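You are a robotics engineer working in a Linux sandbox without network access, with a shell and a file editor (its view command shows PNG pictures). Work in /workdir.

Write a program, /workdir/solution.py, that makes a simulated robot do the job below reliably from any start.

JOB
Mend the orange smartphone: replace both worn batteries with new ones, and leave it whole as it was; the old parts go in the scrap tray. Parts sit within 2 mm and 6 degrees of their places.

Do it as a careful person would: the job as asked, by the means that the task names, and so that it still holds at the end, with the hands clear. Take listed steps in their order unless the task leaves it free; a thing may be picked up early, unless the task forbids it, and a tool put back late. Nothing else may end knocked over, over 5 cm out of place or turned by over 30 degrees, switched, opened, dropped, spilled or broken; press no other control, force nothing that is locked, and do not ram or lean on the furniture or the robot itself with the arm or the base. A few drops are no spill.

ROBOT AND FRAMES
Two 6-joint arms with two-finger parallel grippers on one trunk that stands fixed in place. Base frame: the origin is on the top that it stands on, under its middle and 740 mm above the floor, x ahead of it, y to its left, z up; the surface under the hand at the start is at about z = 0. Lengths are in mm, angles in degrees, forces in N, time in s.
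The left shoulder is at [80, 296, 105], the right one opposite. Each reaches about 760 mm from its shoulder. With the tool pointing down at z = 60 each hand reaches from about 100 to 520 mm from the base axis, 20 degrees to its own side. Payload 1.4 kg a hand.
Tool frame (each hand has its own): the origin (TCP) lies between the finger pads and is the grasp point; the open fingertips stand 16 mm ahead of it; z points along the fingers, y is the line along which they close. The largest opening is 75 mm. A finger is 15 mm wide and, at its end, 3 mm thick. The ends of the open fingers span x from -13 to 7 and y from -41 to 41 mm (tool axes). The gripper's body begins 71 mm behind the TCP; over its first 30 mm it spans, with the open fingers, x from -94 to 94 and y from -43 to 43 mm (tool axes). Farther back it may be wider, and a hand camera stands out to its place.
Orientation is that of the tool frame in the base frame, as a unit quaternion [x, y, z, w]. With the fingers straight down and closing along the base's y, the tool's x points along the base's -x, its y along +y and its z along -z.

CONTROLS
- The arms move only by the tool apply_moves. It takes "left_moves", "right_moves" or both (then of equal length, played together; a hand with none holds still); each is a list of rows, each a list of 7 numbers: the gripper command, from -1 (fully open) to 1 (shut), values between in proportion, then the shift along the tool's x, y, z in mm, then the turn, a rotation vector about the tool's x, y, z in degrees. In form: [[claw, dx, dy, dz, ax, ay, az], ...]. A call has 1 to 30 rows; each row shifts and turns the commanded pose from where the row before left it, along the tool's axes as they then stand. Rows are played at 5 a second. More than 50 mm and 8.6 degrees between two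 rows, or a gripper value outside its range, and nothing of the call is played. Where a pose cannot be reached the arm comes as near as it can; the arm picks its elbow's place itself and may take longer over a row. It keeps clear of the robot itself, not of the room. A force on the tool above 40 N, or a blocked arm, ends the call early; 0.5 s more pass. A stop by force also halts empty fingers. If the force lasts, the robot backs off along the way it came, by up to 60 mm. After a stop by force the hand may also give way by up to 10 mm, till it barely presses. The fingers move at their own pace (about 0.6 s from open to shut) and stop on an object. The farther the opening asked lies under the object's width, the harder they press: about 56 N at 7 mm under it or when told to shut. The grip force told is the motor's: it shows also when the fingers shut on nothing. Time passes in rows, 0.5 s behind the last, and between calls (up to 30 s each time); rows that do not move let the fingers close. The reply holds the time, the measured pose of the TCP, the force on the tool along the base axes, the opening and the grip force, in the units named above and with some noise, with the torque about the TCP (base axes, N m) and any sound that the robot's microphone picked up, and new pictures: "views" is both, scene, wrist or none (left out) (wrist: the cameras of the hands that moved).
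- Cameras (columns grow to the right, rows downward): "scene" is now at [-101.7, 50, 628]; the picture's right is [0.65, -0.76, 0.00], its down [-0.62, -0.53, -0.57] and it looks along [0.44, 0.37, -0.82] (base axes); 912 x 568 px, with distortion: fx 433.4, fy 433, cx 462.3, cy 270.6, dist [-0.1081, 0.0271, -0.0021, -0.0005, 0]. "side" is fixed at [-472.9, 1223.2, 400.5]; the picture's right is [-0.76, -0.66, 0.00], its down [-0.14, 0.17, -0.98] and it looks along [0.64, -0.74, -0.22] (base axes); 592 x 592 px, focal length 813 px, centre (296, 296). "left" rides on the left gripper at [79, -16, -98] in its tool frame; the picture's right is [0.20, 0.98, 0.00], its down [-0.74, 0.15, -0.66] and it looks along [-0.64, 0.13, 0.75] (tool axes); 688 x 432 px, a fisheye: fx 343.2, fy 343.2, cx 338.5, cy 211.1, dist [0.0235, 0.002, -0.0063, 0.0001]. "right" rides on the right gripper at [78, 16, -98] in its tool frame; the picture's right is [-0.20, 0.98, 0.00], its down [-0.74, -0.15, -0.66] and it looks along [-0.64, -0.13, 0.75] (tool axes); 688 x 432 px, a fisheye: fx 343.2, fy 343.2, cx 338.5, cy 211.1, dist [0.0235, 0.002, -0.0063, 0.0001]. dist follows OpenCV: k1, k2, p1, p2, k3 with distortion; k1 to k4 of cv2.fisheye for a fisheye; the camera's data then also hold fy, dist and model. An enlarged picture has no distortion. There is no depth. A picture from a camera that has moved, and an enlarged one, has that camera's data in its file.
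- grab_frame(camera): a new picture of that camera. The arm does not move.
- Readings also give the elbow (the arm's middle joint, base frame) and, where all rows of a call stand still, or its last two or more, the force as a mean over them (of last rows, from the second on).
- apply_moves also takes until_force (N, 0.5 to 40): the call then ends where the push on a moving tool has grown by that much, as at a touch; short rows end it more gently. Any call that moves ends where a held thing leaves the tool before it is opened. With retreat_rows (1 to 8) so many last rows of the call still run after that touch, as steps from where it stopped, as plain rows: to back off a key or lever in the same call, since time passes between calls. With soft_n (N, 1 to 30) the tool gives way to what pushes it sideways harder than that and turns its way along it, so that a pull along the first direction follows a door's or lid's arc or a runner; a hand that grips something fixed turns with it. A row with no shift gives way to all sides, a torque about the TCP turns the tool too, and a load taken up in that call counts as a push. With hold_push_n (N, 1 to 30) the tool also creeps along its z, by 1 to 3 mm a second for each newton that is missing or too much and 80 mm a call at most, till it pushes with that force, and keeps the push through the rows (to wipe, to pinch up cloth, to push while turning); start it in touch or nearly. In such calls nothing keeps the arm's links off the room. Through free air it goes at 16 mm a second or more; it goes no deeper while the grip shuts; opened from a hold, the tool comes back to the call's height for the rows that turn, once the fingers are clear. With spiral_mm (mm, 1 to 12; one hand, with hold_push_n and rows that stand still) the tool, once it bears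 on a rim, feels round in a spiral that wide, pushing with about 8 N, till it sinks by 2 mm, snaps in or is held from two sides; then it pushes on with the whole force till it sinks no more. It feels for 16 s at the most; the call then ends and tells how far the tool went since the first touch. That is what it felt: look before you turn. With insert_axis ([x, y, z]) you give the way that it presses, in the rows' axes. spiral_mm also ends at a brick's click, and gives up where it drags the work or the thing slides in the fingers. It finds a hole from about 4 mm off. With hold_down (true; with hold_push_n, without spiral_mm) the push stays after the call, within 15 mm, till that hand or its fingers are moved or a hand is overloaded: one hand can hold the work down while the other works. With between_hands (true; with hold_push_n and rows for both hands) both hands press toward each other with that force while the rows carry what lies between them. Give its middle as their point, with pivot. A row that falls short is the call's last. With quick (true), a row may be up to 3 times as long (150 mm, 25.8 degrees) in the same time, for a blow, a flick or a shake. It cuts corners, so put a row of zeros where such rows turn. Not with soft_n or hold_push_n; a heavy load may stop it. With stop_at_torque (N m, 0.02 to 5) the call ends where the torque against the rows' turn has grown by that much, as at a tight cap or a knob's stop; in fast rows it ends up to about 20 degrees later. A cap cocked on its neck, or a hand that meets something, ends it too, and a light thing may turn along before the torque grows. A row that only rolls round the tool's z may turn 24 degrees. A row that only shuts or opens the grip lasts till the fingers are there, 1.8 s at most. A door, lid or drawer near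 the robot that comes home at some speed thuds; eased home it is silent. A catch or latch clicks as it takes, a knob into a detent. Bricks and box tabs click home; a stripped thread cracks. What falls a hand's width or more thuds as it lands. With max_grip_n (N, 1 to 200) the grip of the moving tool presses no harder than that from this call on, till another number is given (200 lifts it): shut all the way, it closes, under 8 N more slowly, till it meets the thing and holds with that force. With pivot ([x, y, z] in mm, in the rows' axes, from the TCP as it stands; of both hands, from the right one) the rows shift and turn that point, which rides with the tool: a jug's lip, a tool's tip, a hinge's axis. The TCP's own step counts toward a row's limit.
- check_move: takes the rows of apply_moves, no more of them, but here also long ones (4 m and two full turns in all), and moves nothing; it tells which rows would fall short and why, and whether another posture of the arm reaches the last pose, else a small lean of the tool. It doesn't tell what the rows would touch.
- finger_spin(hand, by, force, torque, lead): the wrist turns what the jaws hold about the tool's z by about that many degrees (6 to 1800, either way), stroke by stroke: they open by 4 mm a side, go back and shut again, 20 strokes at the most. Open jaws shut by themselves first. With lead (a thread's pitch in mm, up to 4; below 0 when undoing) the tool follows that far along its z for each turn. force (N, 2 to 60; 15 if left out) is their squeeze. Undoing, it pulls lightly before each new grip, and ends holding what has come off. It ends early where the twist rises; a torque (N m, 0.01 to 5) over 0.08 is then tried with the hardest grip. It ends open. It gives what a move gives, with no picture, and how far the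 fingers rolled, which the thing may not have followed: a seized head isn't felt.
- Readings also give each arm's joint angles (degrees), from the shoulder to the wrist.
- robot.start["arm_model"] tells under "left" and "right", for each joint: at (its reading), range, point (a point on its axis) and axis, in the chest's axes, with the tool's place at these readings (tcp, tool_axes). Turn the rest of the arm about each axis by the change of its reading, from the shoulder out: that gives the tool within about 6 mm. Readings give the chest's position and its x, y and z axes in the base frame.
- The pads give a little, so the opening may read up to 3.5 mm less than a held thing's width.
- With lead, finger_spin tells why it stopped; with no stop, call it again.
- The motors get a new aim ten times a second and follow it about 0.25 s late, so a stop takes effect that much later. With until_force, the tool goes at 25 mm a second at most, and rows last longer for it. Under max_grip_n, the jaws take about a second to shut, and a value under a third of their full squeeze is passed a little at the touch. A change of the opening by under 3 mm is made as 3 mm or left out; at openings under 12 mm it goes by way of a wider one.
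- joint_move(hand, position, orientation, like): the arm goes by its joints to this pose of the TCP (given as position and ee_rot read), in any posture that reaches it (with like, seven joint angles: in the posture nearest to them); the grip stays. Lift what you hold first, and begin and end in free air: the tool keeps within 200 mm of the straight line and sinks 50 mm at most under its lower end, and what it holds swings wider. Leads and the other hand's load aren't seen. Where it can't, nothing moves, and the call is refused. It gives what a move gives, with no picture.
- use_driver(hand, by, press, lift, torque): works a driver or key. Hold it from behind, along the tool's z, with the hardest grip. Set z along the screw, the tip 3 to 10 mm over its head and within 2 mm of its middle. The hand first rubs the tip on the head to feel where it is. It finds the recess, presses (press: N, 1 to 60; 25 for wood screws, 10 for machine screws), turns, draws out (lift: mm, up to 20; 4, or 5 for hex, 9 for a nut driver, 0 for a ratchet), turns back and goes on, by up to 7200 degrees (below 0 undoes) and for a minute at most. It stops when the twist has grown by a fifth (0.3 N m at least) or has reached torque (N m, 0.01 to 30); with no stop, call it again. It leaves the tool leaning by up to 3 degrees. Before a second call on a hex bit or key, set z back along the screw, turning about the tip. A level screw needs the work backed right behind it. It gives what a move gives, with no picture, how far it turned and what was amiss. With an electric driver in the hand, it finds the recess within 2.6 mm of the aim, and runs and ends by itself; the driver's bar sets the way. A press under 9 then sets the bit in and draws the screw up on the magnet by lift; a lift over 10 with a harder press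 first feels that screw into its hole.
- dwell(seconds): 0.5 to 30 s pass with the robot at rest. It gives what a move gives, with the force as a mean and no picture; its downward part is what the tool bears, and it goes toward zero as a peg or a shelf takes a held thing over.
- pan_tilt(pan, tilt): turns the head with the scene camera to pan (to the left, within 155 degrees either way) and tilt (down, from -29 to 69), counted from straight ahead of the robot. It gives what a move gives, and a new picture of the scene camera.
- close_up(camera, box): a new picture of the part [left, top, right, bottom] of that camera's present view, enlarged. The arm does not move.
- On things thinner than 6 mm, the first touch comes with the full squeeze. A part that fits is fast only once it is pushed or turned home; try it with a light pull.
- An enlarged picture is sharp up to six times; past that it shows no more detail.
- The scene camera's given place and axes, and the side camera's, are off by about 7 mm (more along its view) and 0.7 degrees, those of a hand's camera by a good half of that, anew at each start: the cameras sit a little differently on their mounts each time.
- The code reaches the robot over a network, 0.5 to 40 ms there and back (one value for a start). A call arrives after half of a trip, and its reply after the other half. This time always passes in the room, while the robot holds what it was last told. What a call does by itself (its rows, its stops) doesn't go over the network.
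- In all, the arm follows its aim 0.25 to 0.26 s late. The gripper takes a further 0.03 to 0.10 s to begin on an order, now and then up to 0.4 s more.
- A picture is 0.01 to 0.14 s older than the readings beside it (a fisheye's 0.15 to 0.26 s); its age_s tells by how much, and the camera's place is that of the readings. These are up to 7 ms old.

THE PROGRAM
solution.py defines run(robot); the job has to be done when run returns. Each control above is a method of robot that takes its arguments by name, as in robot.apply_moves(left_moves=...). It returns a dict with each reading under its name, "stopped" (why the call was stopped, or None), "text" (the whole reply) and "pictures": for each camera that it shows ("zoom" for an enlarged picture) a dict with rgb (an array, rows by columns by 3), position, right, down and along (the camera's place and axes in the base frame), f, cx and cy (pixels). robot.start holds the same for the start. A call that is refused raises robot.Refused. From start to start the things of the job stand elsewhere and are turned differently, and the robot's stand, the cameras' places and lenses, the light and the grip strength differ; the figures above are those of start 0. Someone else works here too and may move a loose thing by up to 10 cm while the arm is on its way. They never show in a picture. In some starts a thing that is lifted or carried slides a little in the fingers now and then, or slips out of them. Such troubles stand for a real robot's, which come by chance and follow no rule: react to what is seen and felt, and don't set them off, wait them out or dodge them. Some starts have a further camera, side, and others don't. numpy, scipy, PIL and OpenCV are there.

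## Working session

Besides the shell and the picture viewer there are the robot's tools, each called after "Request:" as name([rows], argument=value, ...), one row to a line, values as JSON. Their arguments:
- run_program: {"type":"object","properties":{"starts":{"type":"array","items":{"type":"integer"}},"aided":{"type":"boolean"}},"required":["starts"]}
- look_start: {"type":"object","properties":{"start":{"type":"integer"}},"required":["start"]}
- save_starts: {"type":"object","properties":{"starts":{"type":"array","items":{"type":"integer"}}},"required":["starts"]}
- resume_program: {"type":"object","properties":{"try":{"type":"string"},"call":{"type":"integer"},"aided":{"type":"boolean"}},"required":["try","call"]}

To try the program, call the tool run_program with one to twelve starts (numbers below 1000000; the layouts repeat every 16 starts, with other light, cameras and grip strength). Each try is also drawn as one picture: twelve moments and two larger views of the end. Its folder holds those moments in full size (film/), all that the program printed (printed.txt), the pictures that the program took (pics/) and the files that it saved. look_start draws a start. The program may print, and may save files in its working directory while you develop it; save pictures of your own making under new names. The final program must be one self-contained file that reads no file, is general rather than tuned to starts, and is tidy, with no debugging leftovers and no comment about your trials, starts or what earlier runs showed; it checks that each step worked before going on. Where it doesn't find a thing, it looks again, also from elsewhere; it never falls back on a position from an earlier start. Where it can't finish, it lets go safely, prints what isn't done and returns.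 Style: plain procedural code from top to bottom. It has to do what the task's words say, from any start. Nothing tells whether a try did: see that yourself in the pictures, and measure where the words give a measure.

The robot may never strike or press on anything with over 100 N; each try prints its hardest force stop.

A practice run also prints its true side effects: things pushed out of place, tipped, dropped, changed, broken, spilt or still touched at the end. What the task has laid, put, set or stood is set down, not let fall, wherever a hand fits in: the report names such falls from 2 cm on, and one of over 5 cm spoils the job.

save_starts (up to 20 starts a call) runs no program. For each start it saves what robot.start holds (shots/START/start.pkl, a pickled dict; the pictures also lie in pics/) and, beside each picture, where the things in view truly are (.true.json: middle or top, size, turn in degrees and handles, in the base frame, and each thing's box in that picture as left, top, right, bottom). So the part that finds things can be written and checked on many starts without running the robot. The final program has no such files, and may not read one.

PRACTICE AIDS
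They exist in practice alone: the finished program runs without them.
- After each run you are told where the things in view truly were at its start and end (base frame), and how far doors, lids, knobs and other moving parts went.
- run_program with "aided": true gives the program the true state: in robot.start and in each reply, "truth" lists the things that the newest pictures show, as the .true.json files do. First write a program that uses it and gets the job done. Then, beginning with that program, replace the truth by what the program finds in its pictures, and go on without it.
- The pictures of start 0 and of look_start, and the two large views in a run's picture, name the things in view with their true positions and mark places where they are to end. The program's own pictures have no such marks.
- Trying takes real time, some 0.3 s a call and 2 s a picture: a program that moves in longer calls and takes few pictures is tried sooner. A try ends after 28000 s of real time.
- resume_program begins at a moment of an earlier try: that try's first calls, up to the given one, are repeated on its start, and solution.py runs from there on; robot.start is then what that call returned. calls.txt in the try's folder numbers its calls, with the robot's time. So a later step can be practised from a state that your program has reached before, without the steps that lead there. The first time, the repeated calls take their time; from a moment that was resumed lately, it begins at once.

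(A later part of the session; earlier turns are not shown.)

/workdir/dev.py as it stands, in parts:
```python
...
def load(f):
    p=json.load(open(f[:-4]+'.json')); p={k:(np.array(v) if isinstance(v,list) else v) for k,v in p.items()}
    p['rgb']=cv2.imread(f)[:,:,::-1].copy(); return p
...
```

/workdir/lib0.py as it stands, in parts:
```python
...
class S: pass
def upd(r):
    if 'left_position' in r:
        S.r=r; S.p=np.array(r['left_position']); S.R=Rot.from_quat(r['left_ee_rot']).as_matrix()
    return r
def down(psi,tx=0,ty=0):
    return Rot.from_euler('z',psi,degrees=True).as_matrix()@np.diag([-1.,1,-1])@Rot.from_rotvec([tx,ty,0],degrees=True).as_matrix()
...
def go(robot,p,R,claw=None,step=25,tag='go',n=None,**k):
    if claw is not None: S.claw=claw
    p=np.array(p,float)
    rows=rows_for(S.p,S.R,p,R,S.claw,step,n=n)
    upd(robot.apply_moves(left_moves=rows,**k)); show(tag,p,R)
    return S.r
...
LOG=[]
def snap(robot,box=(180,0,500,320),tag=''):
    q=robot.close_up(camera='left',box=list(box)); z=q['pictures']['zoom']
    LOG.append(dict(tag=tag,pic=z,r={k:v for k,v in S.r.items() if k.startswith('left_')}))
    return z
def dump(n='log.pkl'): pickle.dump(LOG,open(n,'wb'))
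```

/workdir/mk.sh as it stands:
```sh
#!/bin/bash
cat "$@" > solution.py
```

View /workdir/tmp/a.png

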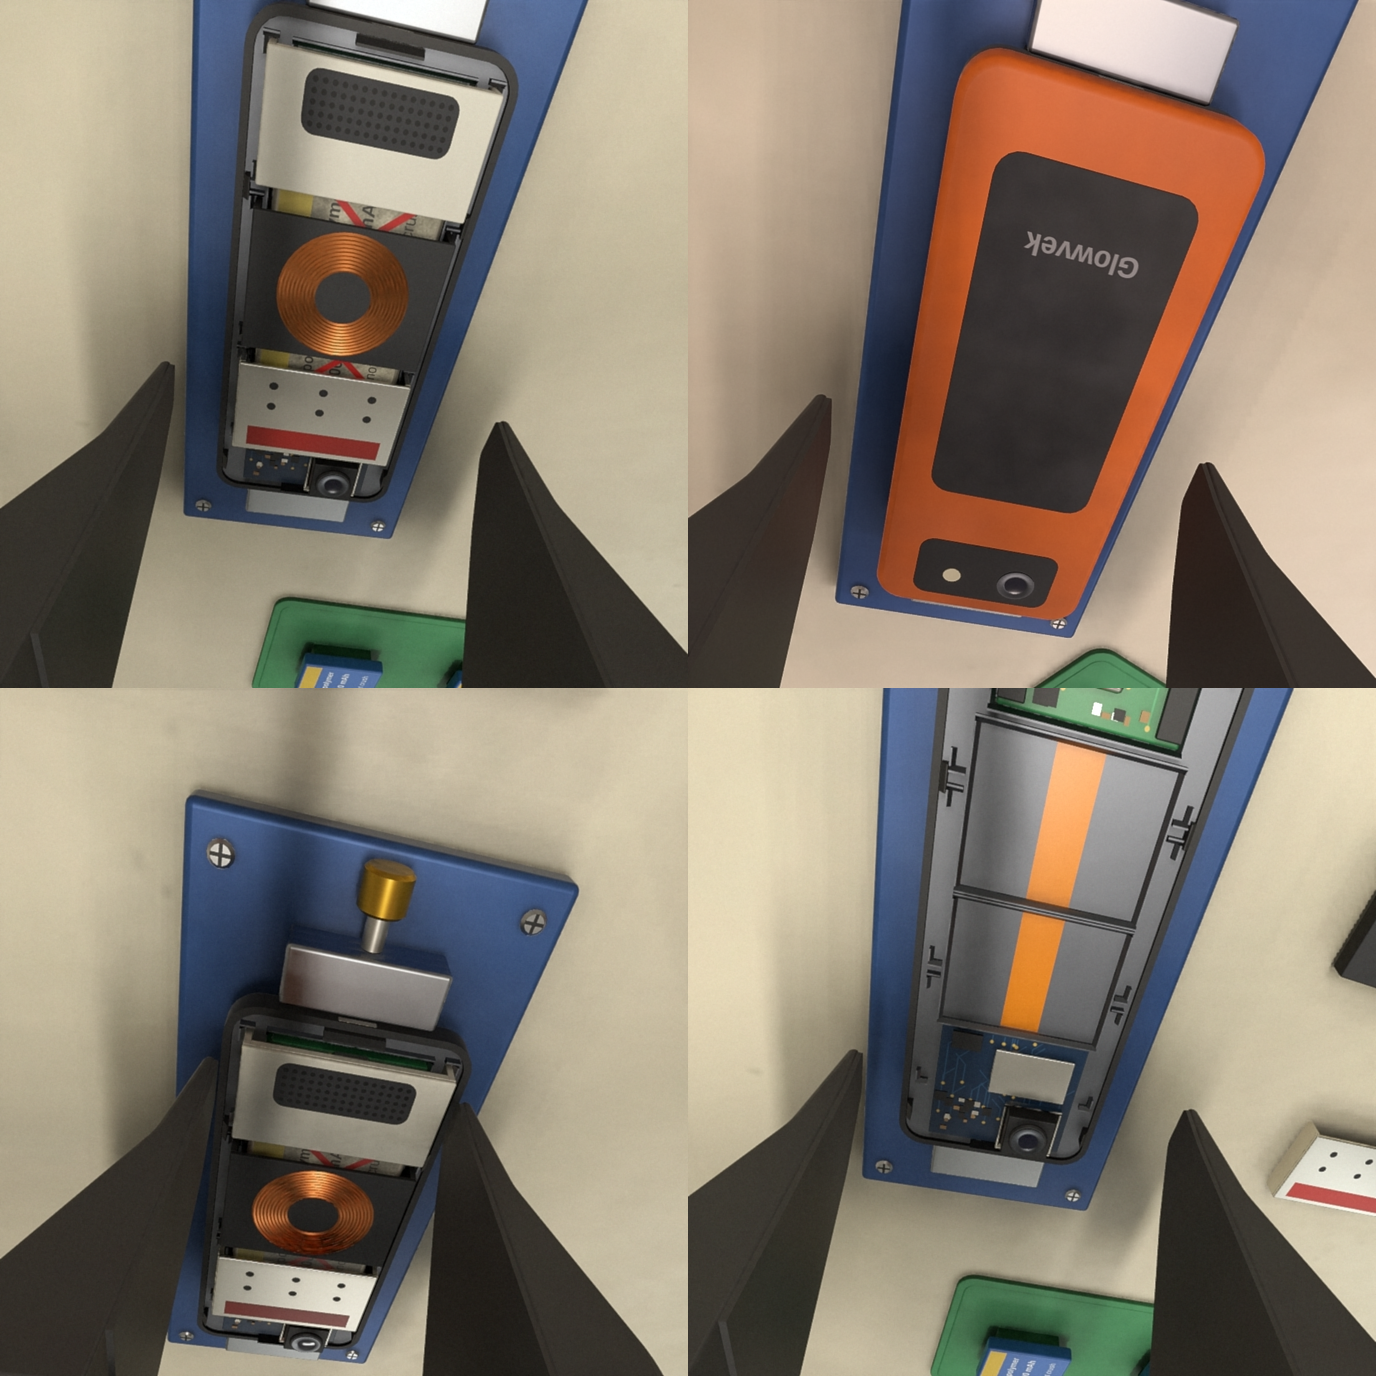

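View /workdir/start0/pics/000_scene.png

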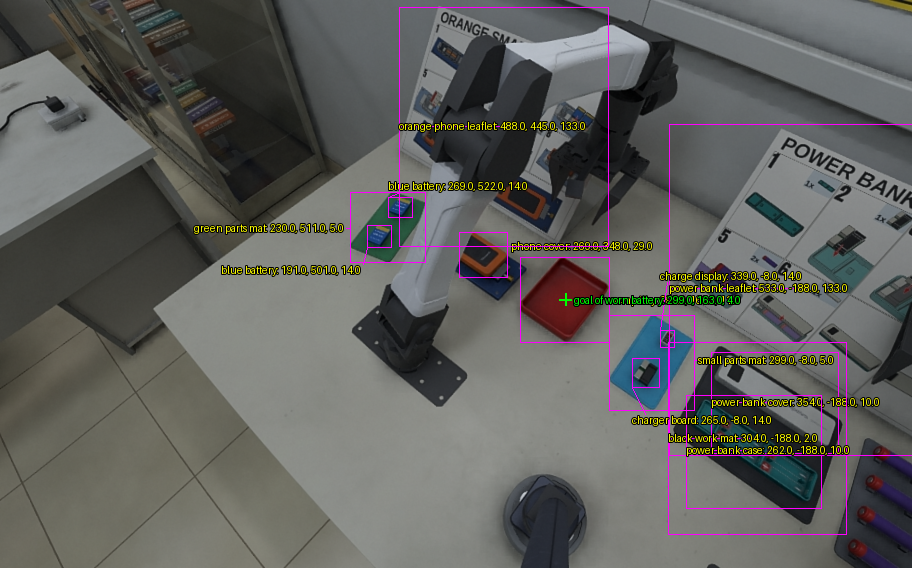

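```bash
cd /workdir && cat t4.py t3.py t5.py; cat runs/008_start3/pics/046_zoom.json; python3 - <<'E'
import json,glob
for s in range(16):
    d={}
    for f in glob.glob(f'shots/{s}/pics/*.true.json'):
        j=json.load(open(f))
        for t in (j if isinstance(j,list) else j.get('things',j)):
            d.setdefault(t['name']+str(t.get('middle',t.get('top'))),t)
    print(s,[(t['name'],t.get('middle',t.get('top')),t.get('turn')) for t in d.values() if t['name'] in('phone cover','green parts mat','orange phone leaflet','blue battery')])
print(d.values())
E
```

```text
from bundle import *
import pickle,dev
out=[]
for s in (3,18,21):
    L=pickle.load(open(f'runs/007_start{s}/log.pkl','rb')); D=[]
    for e in L:
        p=e['pic']; T0=inv(camframe(p))@frame([319,348,0]); T=T0
        for re in ((70,40,20,8),(8,4)):
            P,N=sil(*rrect(0,0,83.86,199.64,0,0,(40,20,0),3),0,9.84,2.64,inv(T)[:3,3]); T,*st=fit(p,T,P,N,[-1,0,1],re)
        e['T']=T; D.append(untwist(frame([0,0,-40])@inv(T0)@T@frame([0,0,40])))
    D=np.array(D); print(s,st,'plain',D[:8].mean(0),D[:8].std(0),'above',D[8:].mean(0),D[8:].std(0))
    out.append(L[0])
pickle.dump(out,open('tmp/C.pkl','wb'))
e=out[0]
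cv2.imwrite('tmp/a.png',np.vstack([grid(ortho(e['pic'],e['T'],34,-32,32,-70,70,12),-32,32,-70,70,12),cv2.resize(np.hstack([e['pic']['rgb'] for e in out]),(1680,560))])[:,:,::-1])
from bundle import *
import glob,dev,pickle
fs=sorted(glob.glob('runs/004_start3/pics/*zoom.png'))
d=pickle.load(open('shots/3/start.pkl','rb'))
M=inv(frame(d['left_position'],Rot.from_quat(d['left_ee_rot']).as_matrix()))@camframe(d['pictures']['left'])
pics=[(dev.load(fs[3+i]),w) for i,w in enumerate((74.9,60.1,44.9,30.0,14.9))]
def model(x,w):
    a,b,c,e,sl=x; P=[];N=[];T=[]
    for sg in (-1,1):
        for h in np.linspace(2,14,12):
            P.append([7+b*h,sg*(w/2+a+c*h),16-h]); N.append([0,sg,0]); T.append([b,sg*c,-1])
        if sg>0 or w>55:
          for t in np.linspace(2,11,10):
            P.append([7-t,sg*(w/2+e),16-sl*t]); N.append([0,-sg,0]); T.append([-1,0,-sl])
    return np.array(P),np.array(N,float),np.array(T,float)
x=np.array([2.5,0.,0.25,-1,0, 0,0,0,0,0,0.]); 
prior=np.array([1e-3,1e-3,1e-3,1e-3,1e3,1e-3,1e-3,1e-3,3,.1,.1])
def cam(x): return inv(frame(x[5:8])@M@frame((0,0,0),Rot.from_rotvec(x[8:],degrees=True).as_matrix()))
x[5:8]=[1.5,0,0]
for reach in (30,20,10,5,3):
    obs=[measure(p,cam(x),*model(x[:5],w)[:2],[-.33]*3,reach,tg=model(x[:5],w)[2]) for p,w in pics]
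    def res(x): return np.concatenate([np.sum((pix(p,apply(cam(x),model(x[:5],w)[0]))-m)*n,1)[ok] for (p,w),(m,n,ok) in zip(pics,obs)]+[prior*np.r_[x[:4]*0,x[4:]]])
    s=least_squares(res,x,loss='cauchy',f_scale=max(.4,reach/8)); x=s.x; print(x,np.median(np.abs(s.fun)),len(s.fun))
print(np.sqrt(np.diag(np.linalg.pinv(s.jac.T@s.jac)))*.2)
rows=[]
for p,w in [pics[i] for i in (0,2,3)]:
    row=[]
    for sg in (-1,1):
        c=pix(p,apply(cam(x),[3,sg*w/2,12]))
        A=np.array([[5,0,300-5*c[0]],[0,5,260-5*c[1]]])
        im=cv2.warpAffine(p['rgb'],A,(600,520),flags=cv2.INTER_CUBIC)
        im=(255*(im/255.)**0.6).astype(np.uint8)
        for X in model(x[:5],w)[0]:
            q=A@np.r_[pix(p,apply(cam(x),X)),1]; cv2.circle(im,tuple(q.astype(int)),2,(255,0,0),-1)
        for X in ([7,sg*(w/2+x[3]),16],[-8,sg*(w/2+x[3]),16]):
            q=A@np.r_[pix(p,apply(cam(x),X)),1]; cv2.circle(im,tuple(q.astype(int)),3,(0,0,255),-1)
        row.append(im)
    rows.append(np.vstack(row))
cv2.imwrite('tmp/a.png',np.hstack(rows)[:,:,::-1])
# touch check
for f in ('006','011','014'):
    p=dev.load(f'runs/005_start3/pics/{f}_zoom.png'); T=inv(camframe(p))@frame([319,348,0])@twist([5,5,0.5,-.3,-1.7,1.4])
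    for k in range(2):
        P,N=sil(*rrect(0,0,83.86,199.64,0,0,(40,20,0),3),0,9.84,2.64,inv(T)[:3,3]); T,*s=fit(p,T,P,N,[-1,0,1],(20,8,4),(3,3,3,.3,.3,.3))
    tool=inv(T)@cam(x); print(f,s,apply(tool,[[7,15,16],[-8,15,16],[7,-15,16],[0,0,0]]).ravel(), untwist(tool@inv(frame((0,0,0),Rot.from_euler('z',90,degrees=True).as_matrix()@np.diag([-1,1,-1]))))[3:])
from bundle import *
import pickle,dev,glob
L=pickle.load(open('runs/008_start3/log.pkl','rb'))
print([(i,e['tag']) for i,e in enumerate(L)])
E_=[e for e in L if e['tag']=='empty_z']
cv2.imwrite('tmp/a.png',np.vstack([np.hstack([cv2.resize(e['pic']['rgb'],(900,900),interpolation=cv2.INTER_CUBIC) for e in E_[i:i+2]]) for i in (0,2)])[:,:,::-1])
f=sorted(glob.glob('runs/008_start3/pics/*zoom.png'))[-1]
im=cv2.resize(cv2.imread(f),None,fx=1.9,fy=1.9,interpolation=cv2.INTER_CUBIC)
cv2.imwrite('tmp/b.png',(255*(im/255.)**0.7).astype(np.uint8))
{"position": [335.7, 275.6, 171.4], "right": [-0.9786, -0.2054, -0.0096], "down": [-0.1609, 0.7353, 0.6584], "along": [-0.1282, 0.6458, -0.7526], "f": 597.1, "cx": 340.0, "cy": 465.8, "age_s": 0.208}0 [('blue battery', None, None), ('phone cover', None, None), ('orange phone leaflet', None, None), ('green parts mat', None, None)]
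1 [('blue battery', None, None), ('phone cover', None, None), ('green parts mat', None, None)]
2 [('blue battery', None, None), ('phone cover', None, None), ('orange phone leaflet', None, None), ('green parts mat', None, None)]
3 [('blue battery', None, None), ('phone cover', None, None), ('orange phone leaflet', None, None), ('green parts mat', None, None)]
4 [('blue battery', None, None), ('phone cover', None, None), ('green parts mat', None, None), ('orange phone leaflet', None, None)]
5 [('blue battery', None, None), ('phone cover', None, None), ('orange phone leaflet', None, None), ('green parts mat', None, None)]
6 [('blue battery', None, None), ('phone cover', None, None), ('green parts mat', None, None)]
7 [('blue battery', None, None), ('phone cover', None, None), ('orange phone leaflet', None, None), ('green parts mat', None, None)]
8 [('blue battery', None, None), ('phone cover', None, None), ('orange phone leaflet', None, None), ('green parts mat', None, None)]
9 [('blue battery', None, None), ('phone cover', None, None), ('orange phone leaflet', None, None), ('green parts mat', None, None)]
10 [('blue battery', None, None), ('phone cover', None, None), ('orange phone leaflet', None, None), ('green parts mat', None, None)]
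11 [('blue battery', None, None), ('phone cover', None, None), ('orange phone leaflet', None, None), ('green parts mat', None, None)]
12 [('blue battery', None, None), ('phone cover', None, None), ('orange phone leaflet', None, None), ('green parts mat', None, None)]
13 [('blue battery', None, None), ('phone cover', None, None), ('orange phone leaflet', None, None), ('green parts mat', None, None)]
14 [('blue battery', None, None), ('phone cover', None, None), ('orange phone leaflet', None, None), ('green parts mat', None, None)]
15 [('blue battery', None, None), ('phone cover', None, None), ('green parts mat', None, None)]
dict_values([{'name': 'blue battery', 'centre': [393.0, 591.0, 14.0], 'size': [30.0, 40.0, 7.0], 'yaw': -79.0, 'tilt': 0, 'foot_top_z': [10.0, 17.0], 'box': [217, 445, 257, 469]}, {'name': 'phone cover', 'centre': [369.0, 398.0, 29.0], 'size': [132.0, 58.0, 10.0], 'yaw': -90.0, 'tilt': 0, 'foot_top_z': [24.0, 34.0], 'box': [266, 330, 327, 390]}, {'name': 'scrap tray', 'top': [399.0, 213.0, 4.0], 'size': [92.0, 122.0], 'yaw': -90.0}, {'name': 'black work mat', 'centre': [404.0, -138.0, 2.0], 'size': [210.0, 180.0, 3.0], 'yaw': -90.0, 'tilt': 0, 'foot_top_z': [0.0, 3.0], 'box': [288, 218, 348, 256]}, {'name': 'power bank cover', 'centre': [454.0, -138.0, 10.0], 'size': [178.0, 47.0, 13.0], 'yaw': -90.0, 'tilt': 0, 'foot_top_z': [3.0, 16.0], 'box': [297, 216, 334, 251]}, {'name': 'power bank case', 'centre': [362.0, -138.0, 10.0], 'size': [178.0, 47.0, 13.0], 'yaw': -90.0, 'tilt': 0, 'foot_top_z': [3.0, 16.0]}, {'name': 'green parts mat', 'centre': [353.0, 584.0, 5.0], 'size': [90.0, 160.0, 10.0], 'yaw': -79.0, 'tilt': 0, 'foot_top_z': [0.0, 10.0], 'box': [196, 437, 346, 499]}, {'name': 'power bank leaflet', 'centre': [633.0, -138.0, 133.0], 'size': [420.0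, 193.0, 265.0], 'yaw': -90.0, 'tilt': 0, 'foot_top_z': [0.0, 265.0], 'box': [165, 92, 301, 270]}, {'name': 'charge display', 'centre': [439.0, 42.0, 14.0], 'size': [12.0, 24.0, 8.0], 'yaw': -90.0, 'tilt': 0, 'foot_top_z': [10.0, 18.0], 'box': [298, 259, 312, 266]}, {'name': 'charger board', 'centre': [365.0, 42.0, 14.0], 'size': [25.0, 36.0, 7.0], 'yaw': -90.0, 'tilt': 0, 'foot_top_z': [10.0, 17.0]}, {'name': 'small parts mat', 'centre': [399.0, 42.0, 5.0], 'size': [80.0, 150.0, 10.0], 'yaw': -90.0, 'tilt': 0, 'foot_top_z': [0.0, 10.0], 'box': [283, 259, 325, 279]}])
```

```bash
cd /workdir && python3 - <<'E'
import cv2,numpy as np
ims=[cv2.resize(cv2.imread(f'shots/{s}/pics/000_scene.png'),(456,284),interpolation=cv2.INTER_AREA) for s in range(16)]
cv2.imwrite('tmp/a.png',np.vstack([np.hstack(ims[i:i+4]) for i in range(0,16,4)]))
E
```

```text
(no output)
```

View /workdir/tmp/a.png

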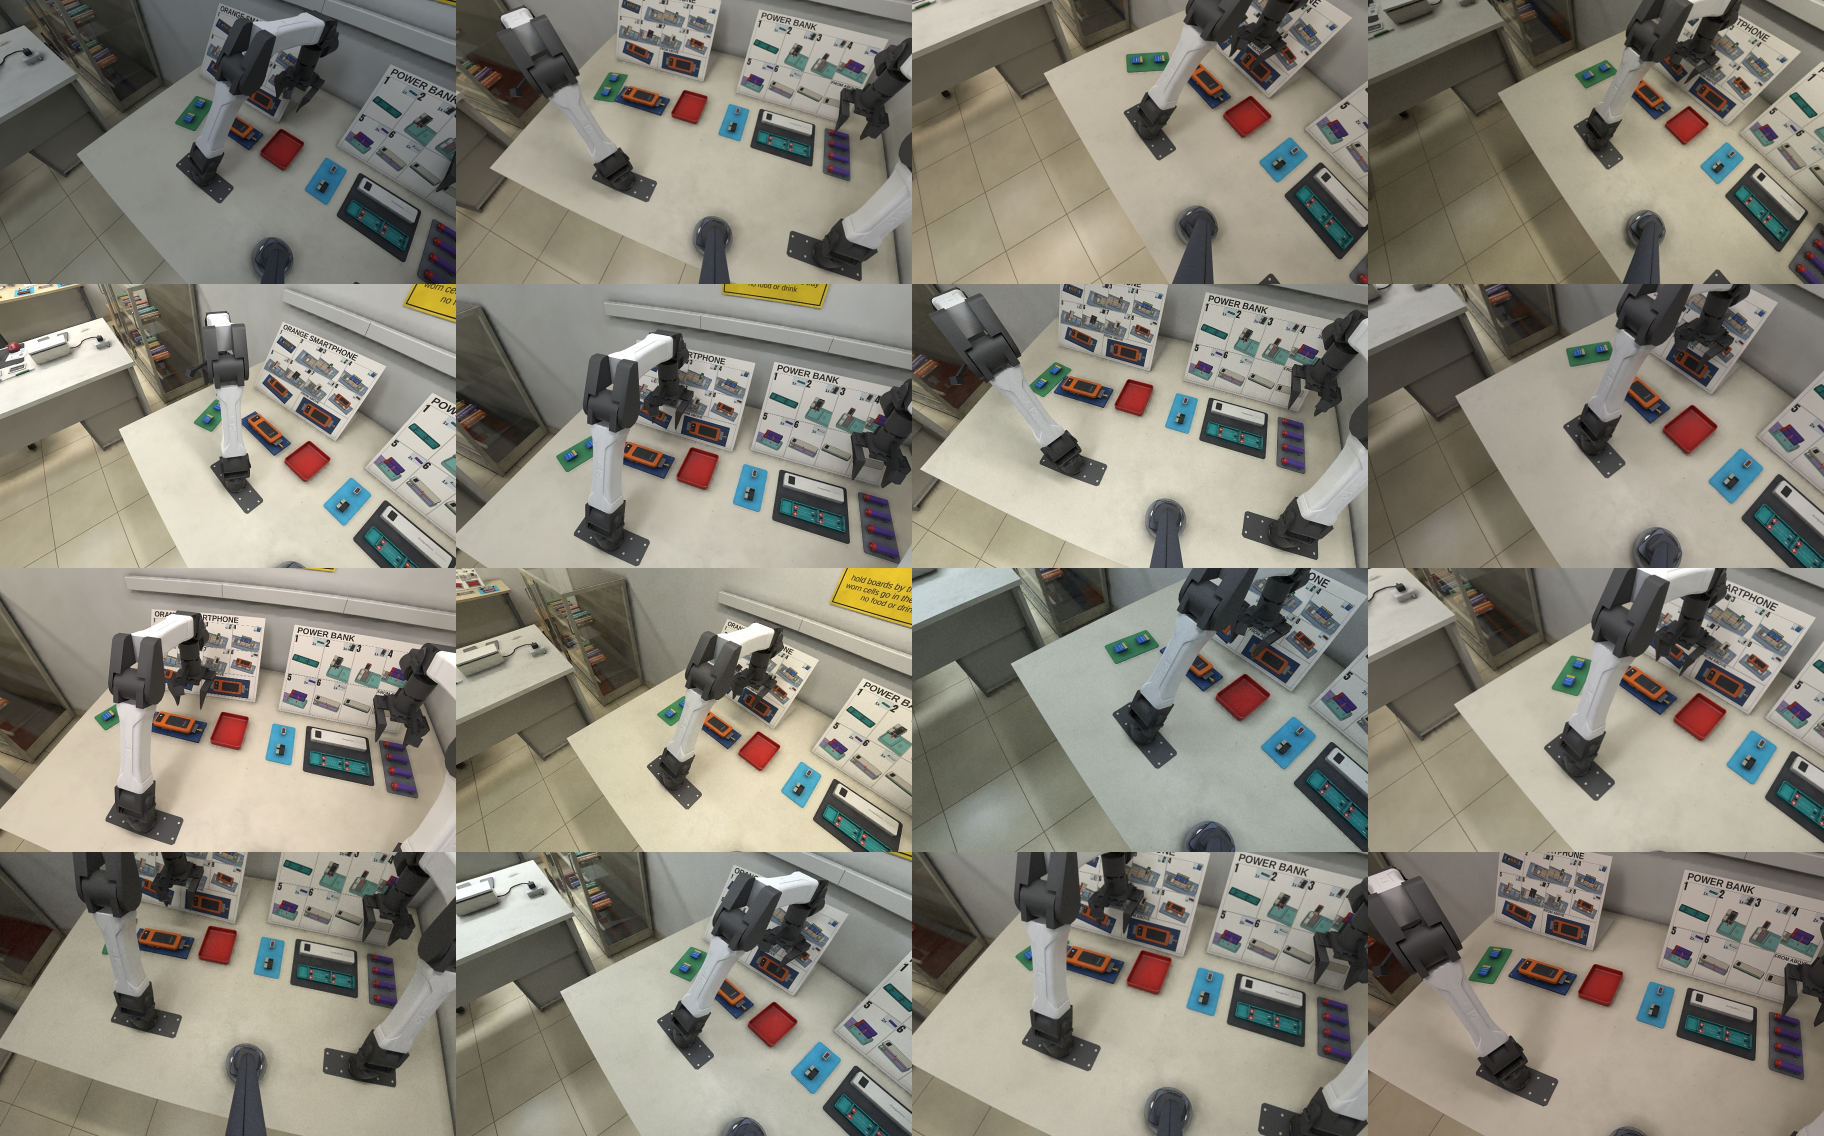

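```bash
cd /workdir && cat > e2.py <<'E'
def run(robot):
    upd(robot.start); S.claw=-1
    LOG.append(dict(tag='start',pic=robot.start['pictures']['left'],r={k:v for k,v in S.r.items() if k.startswith('left_')}))
    r0=np.hypot(*(S.p[:2]-[60,300])); a0=np.degrees(np.arctan2(S.p[1]-300,S.p[0]-60))
    def polar(r,a,z): return [60+r*np.cos(np.radians(a)),300+r*np.sin(np.radians(a)),z]
    go(robot,polar(230,a0,125),down(np.degrees(np.arctan2(-S.R[1,0],-S.R[0,0]))),step=35)
    go(robot,polar(230,(a0+80)/2,125),down(45),step=35)
    go(robot,polar(230,80,125),down(90),step=35)
    r=robot.grab_frame(camera='scene'); T=r['truth']
    LOG.append(dict(tag='scene',pic=r['pictures']['scene'],truth=T))
    ph=[t for t in T if t['name']=='phone cover'][0]['centre']
    for z in (120,60):
        go(robot,[ph[0],ph[1],z+8],down(90)); go(robot,[ph[0],ph[1],z],down(90))
        snap(robot,(128,0,560,432),'phone_wide'); snap(robot,(180,0,500,320),'phone')
    go(robot,[ph[0],ph[1]+40,100],down(90))
    r=robot.grab_frame(camera='left'); T=T+r['truth']
    snap(robot,(128,0,560,432),'matfar')
    bs={tuple(t['centre']):t for t in T if t['name']=='blue battery'}
    print(bs.values())
    b=list(bs.values())[0]; c=b['centre']
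    for z in (85,50):
        go(robot,[c[0],c[1],z],down(b['yaw']+180)); snap(robot,(180,0,500,320),'battery'); LOG[-1]['truth']=list(bs.values())
    snap(robot,(260,60,420,220),'battery_z')
    go(robot,[c[0],c[1],90],down(b['yaw']+180))
    go(robot,[ph[0],ph[1],90],down(50))
    go(robot,[ph[0]+30,ph[1]-185,75],down(0)); snap(robot,(128,0,560,432),'tray')
    r=robot.pan_tilt(pan=0,tilt=15)
    dump()
E
./mk.sh lib0.py e2.py
```

```text
(no output)
```

Request:
run_program(starts=[0,1,2,4,5,6,7,8,9,10,11,12], aided=true)

```text
start 0: the program ran to its end; ended at 21 s after 25 calls; force stops 0; side effects: none; picture: runs/009_start0/film.png
truly, at the start (base frame, mm): blue battery middle [269.0, 522.0, 14.0], turned -75.0 degrees; blue battery middle [191.0, 501.0, 14.0], turned -75.0 degrees; phone cover middle [269.0, 348.0, 29.0], turned -90.0 degrees; scrap tray top [299.0, 163.0, 4.0], turned -90.0 degrees; power bank cover middle [354.0, -188.0, 10.0], turned -90.0 degrees; scrap tray middle [299.0, 163.0, 11.0], turned -90.0 degrees; power bank leaflet middle [533.0, -188.0, 133.0], turned -90.0 degrees; black work mat middle [304.0, -188.0, 2.0], turned -90.0 degrees; power bank case middle [262.0, -188.0, 10.0], turned -90.0 degrees; orange phone leaflet middle [488.0, 445.0, 133.0], turned -91.0 degrees; charge display middle [339.0, -8.0, 14.0], turned -90.0 degrees; small parts mat middle [299.0, -8.0, 5.0], turned -90.0 degrees; charger board middle [265.0, -8.0, 14.0], turned -90.0 degrees; green parts mat middle [230.0, 511.0, 5.0], turned -75.0 degrees
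truly, at the end (base frame, mm): blue battery middle [269.0, 522.0, 14.0], turned -75.0 degrees; blue battery middle [191.0, 501.0, 14.0], turned -75.0 degrees; phone cover middle [269.0, 348.0, 29.0], turned -90.0 degrees; scrap tray top [299.0, 163.0, 4.0], turned -90.0 degrees; scrap tray middle [299.0, 163.0, 11.0], turned -90.0 degrees; power bank cover middle [354.0, -188.0, 10.0], turned -90.0 degrees; power bank leaflet middle [533.0, -188.0, 133.0], turned -90.0 degrees; black work mat middle [304.0, -188.0, 2.0], turned -90.0 degrees; small parts mat middle [299.0, -8.0, 5.0], turned -90.0 degrees; charge display middle [339.0, -8.0, 14.0], turned -90.0 degrees; power bank case middle [262.0, -188.0, 10.0], turned -90.0 degrees; orange phone leaflet middle [488.0, 445.0, 133.0], turned -91.0 degrees; green parts mat middle [230.0, 511.0, 5.0], turned -75.0 degrees
go t=1.4 p=[282.5 244.6 126. ] w=75.0 gf=0.1 F=[1.5, -0.3, 0.8] T=[0.02, 0.02, 0.0] st=None err=[-1.04 -1.25  1.  ] rerr=[0.   0.46 0.12]
go t=3.3 p=[250.7 426.4 123.7] w=75.0 gf=0.1 F=[-1.2, -0.1, -0.9] T=[0.04, 0.02, 0.03] st=None err=[-1.77  0.49 -1.3 ] rerr=[-0.06 -0.15 -0.33]
go t=5.2 p=[102.8 525.5 124.6] w=75.0 gf=0.0 F=[0.4, -2.2, -0.7] T=[-0.01, -0.01, 0.01] st=None err=[ 2.86 -1.01 -0.4 ] rerr=[ 0.16 -0.16 -0.16]
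go t=7.8 p=[269.7 349.3 128.1] w=75.0 gf=0.1 F=[0.2, -0.3, -1.0] T=[-0.03, -0.01, -0.01] st=None err=[0.7 1.3 0.1] rerr=[-0.65 -0.32  0.49]
go t=8.6 p=[269.9 349.1 122.1] w=75.0 gf=0.1 F=[-0.5, 0.2, 0.6] T=[-0.01, 0.03, -0.02] st=None err=[0.9 1.1 2.1] rerr=[ 0.16 -0.   -0.16]
go t=9.8 p=[267.9 347.8  69.9] w=75.0 gf=0.1 F=[0.6, 0.0, 0.5] T=[-0.04, 0.01, -0.03] st=None err=[-1.1 -0.2  1.9] rerr=[ 0.24 -0.08 -0.16]
go t=10.5 p=[269.  348.8  58.9] w=75.0 gf=0.1 F=[0.2, 0.2, 0.8] T=[0.02, 0.05, -0.03] st=None err=[ 0.   0.8 -1.1] rerr=[ 0.16 -0.16  0.16]
go t=11.8 p=[268.6 386.6  96.3] w=75.0 gf=0.1 F=[-0.8, -0.6, -0.7] T=[0.03, -0.03, 0.0] st=None err=[-0.4 -1.4 -3.7] rerr=[0.24 0.08 0.32]
dict_values([{'name': 'blue battery', 'centre': [269.0, 522.0, 14.0], 'size': [30.0, 40.0, 7.0], 'yaw': -75.0, 'tilt': 0, 'foot_top_z': [10.0, 17.0]}, {'name': 'blue battery', 'centre': [191.0, 501.0, 14.0], 'size': [30.0, 40.0, 7.0], 'yaw': -75.0, 'tilt': 0, 'foot_top_z': [10.0, 17.0]}])
go t=13.6 p=[270.2 522.   85.8] w=75.0 gf=0.1 F=[-0.9, -1.7, -0.2] T=[0.04, 0.01, -0.03] st=None err=[1.2 0.  0.8] rerr=[-0.2  0.3 -0.3]
go t=14.5 p=[270.2 523.9  52.5] w=75.0 gf=0.1 F=[-0.6, -0.8, -0.2] T=[-0.01, 0.0, 0.01] st=None err=[1.2 1.9 2.5] rerr=[ 0.59 -0.17 -0.05]
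go t=15.6 p=[267.7 520.4  83.9] w=75.0 gf=0.1 F=[-0.9, -1.9, -0.1] T=[-0.02, 0.0, 0.02] st=None err=[-1.3 -1.6 -6.1] rerr=[-0.75  0.72 -0.05]
go t=17.7 p=[271.2 351.1  93.3] w=75.0 gf=0.1 F=[-0.5, -1.2, -0.2] T=[0.02, -0.06, 0.02] st=None err=[2.2 3.1 3.3] rerr=[ 0.03 -0.62  0.93]
go t=19.8 p=[293.7 161.3  74.4] w=75.0 gf=0.0 F=[-0.5, 1.0, -0.1] T=[0.01, 0.02, 0.0] st=None err=[-5.3 -1.7 -0.6] rerr=[ 0.    0.11 -0.57]

start 1: the program ran to its end; ended at 22 s after 25 calls; force stops 0; side effects: none; picture: runs/009_start1/film.png
truly, at the start (base frame, mm): blue battery middle [433.0, 562.0, 14.0], turned -81.0 degrees; blue battery middle [354.0, 549.0, 14.0], turned -81.0 degrees; phone cover middle [369.0, 398.0, 29.0], turned -90.0 degrees; scrap tray top [399.0, 213.0, 4.0], turned -90.0 degrees; black work mat middle [404.0, -138.0, 2.0], turned -90.0 degrees; power bank cover middle [454.0, -138.0, 10.0], turned -90.0 degrees; power bank case middle [362.0, -138.0, 10.0], turned -90.0 degrees; green parts mat middle [394.0, 555.0, 5.0], turned -81.0 degrees; power bank leaflet middle [633.0, -138.0, 133.0], turned -90.0 degrees; charger board middle [365.0, 42.0, 14.0], turned -90.0 degrees; charge display middle [439.0, 42.0, 14.0], turned -90.0 degrees; small parts mat middle [399.0, 42.0, 5.0], turned -90.0 degrees
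truly, at the end (base frame, mm): blue battery middle [433.0, 562.0, 14.0], turned -81.0 degrees; blue battery middle [354.0, 549.0, 14.0], turned -81.0 degrees; phone cover middle [369.0, 398.0, 29.0], turned -90.0 degrees; scrap tray top [399.0, 213.0, 4.0], turned -90.0 degrees; scrap tray middle [399.0, 213.0, 11.0], turned -90.0 degrees; charger board middle [365.0, 42.0, 14.0], turned -90.0 degrees; small parts mat middle [399.0, 42.0, 5.0], turned -90.0 degrees; charge display middle [439.0, 42.0, 14.0], turned -90.0 degrees; black work mat middle [404.0, -138.0, 2.0], turned -90.0 degrees; power bank cover middle [454.0, -138.0, 10.0], turned -90.0 degrees; power bank case middle [362.0, -138.0, 10.0], turned -90.0 degrees; power bank leaflet middle [633.0, -138.0, 133.0], turned -90.0 degrees; orange phone leaflet middle [645.0, 419.0, 133.0], turned -91.0 degrees; green parts mat middle [394.0, 555.0, 5.0], turned -81.0 degrees
go t=1.6 p=[142.6 516.7 124.5] w=75.0 gf=0.0 F=[-0.2, -0.3, -0.9] T=[0.02, 0.01, 0.01] st=None err=[-1.34  2.57 -0.5 ] rerr=[-0.11  0.34  0.11]
go t=3.5 p=[123.7 518.7 125.6] w=75.0 gf=0.0 F=[-0.1, -1.4, -1.3] T=[0.03, -0.04, -0.02] st=None err=[ 1.45 -2.72  0.6 ] rerr=[ 0.24 -0.27 -0.69]
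go t=5.5 p=[100.5 525.9 125.6] w=75.0 gf=0.1 F=[-0.4, -1.2, 0.3] T=[0.02, -0.03, -0.02] st=None err=[ 0.56 -0.61  0.6 ] rerr=[-0.   -0.16  0.08]
go t=8.5 p=[369.1 398.  129.3] w=75.0 gf=0.0 F=[-2.1, -0.6, -0.3] T=[-0.01, 0.0, -0.01] st=None err=[0.1 0.  1.3] rerr=[-0.32 -0.49  0.65]
go t=9.3 p=[370.  399.6 121.7] w=75.0 gf=0.1 F=[-0.7, -0.5, -0.1] T=[-0.01, 0.0, -0.04] st=None err=[1.  1.6 1.7] rerr=[ 0.08 -0.08 -0.16]
go t=10.5 p=[368.4 399.4  66.6] w=75.0 gf=0.1 F=[-1.7, -0.3, 0.3] T=[0.03, 0.02, 0.05] st=None err=[-0.6  1.4 -1.4] rerr=[0.   0.16 0.08]
go t=11.3 p=[368.4 398.2  59. ] w=75.0 gf=0.0 F=[0.4, 0.0, 0.2] T=[0.0, 0.0, 0.01] st=None err=[-0.6  0.2 -1. ] rerr=[0.   0.32 0.  ]
go t=12.5 p=[369.6 434.9  97.6] w=75.0 gf=0.1 F=[-0.6, -1.0, -0.8] T=[0.0, -0.04, 0.0] st=None err=[ 0.6 -3.1 -2.4] rerr=[ 0.16 -0.    0.  ]
dict_values([{'name': 'blue battery', 'centre': [433.0, 562.0, 14.0], 'size': [30.0, 40.0, 7.0], 'yaw': -81.0, 'tilt': 0, 'foot_top_z': [10.0, 17.0]}, {'name': 'blue battery', 'centre': [354.0, 549.0, 14.0], 'size': [30.0, 40.0, 7.0], 'yaw': -81.0, 'tilt': 0, 'foot_top_z': [10.0, 17.0]}])
go t=14.4 p=[429.9 556.2  89.8] w=75.0 gf=0.1 F=[-2.8, -1.0, -1.5] T=[0.05, -0.03, 0.02] st=None err=[-3.1 -5.8  4.8] rerr=[ 0.98 -1.14 -0.89]
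go t=15.6 p=[429.7 561.   52.2] w=75.0 gf=0.1 F=[2.9, 0.3, 0.5] T=[-0.02, 0.01, 0.02] st=None err=[-3.3 -1.   2.2] rerr=[-0.62  0.68 -0.24]
go t=16.6 p=[436.  564.2  72. ] w=75.0 gf=0.1 F=[1.1, 0.2, 0.3] T=[0.0, -0.07, -0.01] st=None err=[  3.    2.2 -18. ] rerr=[ 0.37 -0.62 -0.08]
go t=18.8 p=[366.  394.8  94.5] w=75.0 gf=0.1 F=[1.4, 1.2, 0.3] T=[-0.01, -0.01, 0.0] st=None err=[-3.  -3.2  4.5] rerr=[-0.84  1.    0.82]
go t=20.9 p=[398.4 212.9  76.5] w=75.0 gf=0.1 F=[0.1, 0.5, 0.0] T=[0.02, 0.02, 0.02] st=None err=[-0.6 -0.1  1.5] rerr=[-0.11 -0.23  0.23]

start 2: the program ran to its end; ended at 22 s after 25 calls; force stops 0; side effects: none; picture: runs/009_start2/film.png
truly, at the start (base frame, mm): blue battery middle [250.0, 515.0, 14.0], turned -119.0 degrees; blue battery middle [179.0, 553.0, 14.0], turned -119.0 degrees; phone cover middle [319.0, 348.0, 29.0], turned -90.0 degrees; scrap tray top [349.0, 163.0, 4.0], turned -90.0 degrees; power bank cover middle [404.0, -188.0, 10.0], turned -90.0 degrees; black work mat middle [354.0, -188.0, 2.0], turned -90.0 degrees; scrap tray middle [349.0, 163.0, 11.0], turned -90.0 degrees; power bank case middle [312.0, -188.0, 10.0], turned -90.0 degrees; orange phone leaflet middle [570.0, 381.0, 133.0], turned -90.0 degrees; power bank leaflet middle [583.0, -188.0, 133.0], turned -90.0 degrees; charge display middle [389.0, -8.0, 14.0], turned -90.0 degrees; small parts mat middle [349.0, -8.0, 5.0], turned -90.0 degrees; charger board middle [315.0, -8.0, 14.0], turned -90.0 degrees; green parts mat middle [214.0, 534.0, 5.0], turned -119.0 degrees
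truly, at the end (base frame, mm): blue battery middle [250.0, 515.0, 14.0], turned -119.0 degrees; blue battery middle [179.0, 553.0, 14.0], turned -119.0 degrees; phone cover middle [319.0, 348.0, 29.0], turned -90.0 degrees; scrap tray top [349.0, 163.0, 4.0], turned -90.0 degrees; scrap tray middle [349.0, 163.0, 11.0], turned -90.0 degrees; power bank cover middle [404.0, -188.0, 10.0], turned -90.0 degrees; black work mat middle [354.0, -188.0, 2.0], turned -90.0 degrees; power bank case middle [312.0, -188.0, 10.0], turned -90.0 degrees; charger board middle [315.0, -8.0, 14.0], turned -90.0 degrees; small parts mat middle [349.0, -8.0, 5.0], turned -90.0 degrees; charge display middle [389.0, -8.0, 14.0], turned -90.0 degrees; power bank leaflet middle [583.0, -188.0, 133.0], turned -90.0 degrees; orange phone leaflet middle [570.0, 381.0, 133.0], turned -90.0 degrees; green parts mat middle [214.0, 534.0, 5.0], turned -119.0 degrees
go t=1.4 p=[290.2 296.2 123.3] w=75.0 gf=0.1 F=[0.7, -0.2, 0.7] T=[0.0, -0.03, -0.02] st=None err=[ 0.21 -1.41 -1.7 ] rerr=[0.   0.57 0.  ]
go t=3.3 p=[235.  446.3 123.3] w=75.0 gf=0.1 F=[0.1, -1.4, -0.6] T=[0.0, -0.01, 0.03] st=None err=[-1.96 -0.62 -1.7 ] rerr=[ 0.26 -0.64 -0.69]
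go t=5.3 p=[101.6 527.  129.2] w=75.0 gf=0.0 F=[-0.3, 0.9, 1.0] T=[-0.01, -0.03, -0.01] st=None err=[1.66 0.49 4.2 ] rerr=[0.   0.16 0.  ]
go t=8.3 p=[315.7 350.1 128. ] w=75.0 gf=0.0 F=[-1.0, -0.1, 0.0] T=[0.02, 0.04, -0.03] st=None err=[-3.3  2.1  0. ] rerr=[-0.49  0.    0.65]
go t=9.0 p=[322.4 349.7 122.6] w=75.0 gf=0.1 F=[-0.1, 0.8, 0.2] T=[-0.02, -0.01, 0.0] st=None err=[3.4 1.7 2.6] rerr=[ 0.08 -0.24  0.16]
go t=10.2 p=[321.  346.3  68.7] w=75.0 gf=0.0 F=[-0.9, 0.1, 0.2] T=[-0.02, -0.01, -0.01] st=None err=[ 2.  -1.7  0.7] rerr=[-0.   -0.32  0.16]
go t=10.9 p=[318.  347.   59.3] w=75.0 gf=0.0 F=[1.0, 0.5, 0.4] T=[-0.02, 0.0, 0.04] st=None err=[-1.  -1.  -0.7] rerr=[ 0.08  0.57 -0.4 ]
go t=12.1 p=[318.6 388.5  96.3] w=75.0 gf=0.1 F=[-1.8, -1.5, -0.4] T=[0.01, 0.0, -0.01] st=None err=[-0.4  0.5 -3.7] rerr=[0.41 0.08 0.  ]
dict_values([{'name': 'blue battery', 'centre': [250.0, 515.0, 14.0], 'size': [30.0, 40.0, 7.0], 'yaw': -119.0, 'tilt': 0, 'foot_top_z': [10.0, 17.0]}, {'name': 'blue battery', 'centre': [179.0, 553.0, 14.0], 'size': [30.0, 40.0, 7.0], 'yaw': -119.0, 'tilt': 0, 'foot_top_z': [10.0, 17.0]}])
go t=13.9 p=[250.7 514.2  85.8] w=75.0 gf=0.1 F=[-0.6, 0.1, -0.8] T=[0.03, -0.01, -0.01] st=None err=[ 0.7 -0.8  0.8] rerr=[-0.31  0.08  0.08]
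go t=14.8 p=[251.3 517.2  52.8] w=75.0 gf=0.0 F=[1.0, 0.0, 0.5] T=[-0.06, 0.01, -0.01] st=None err=[1.3 2.2 2.8] rerr=[ 0.39 -0.44  0.02]
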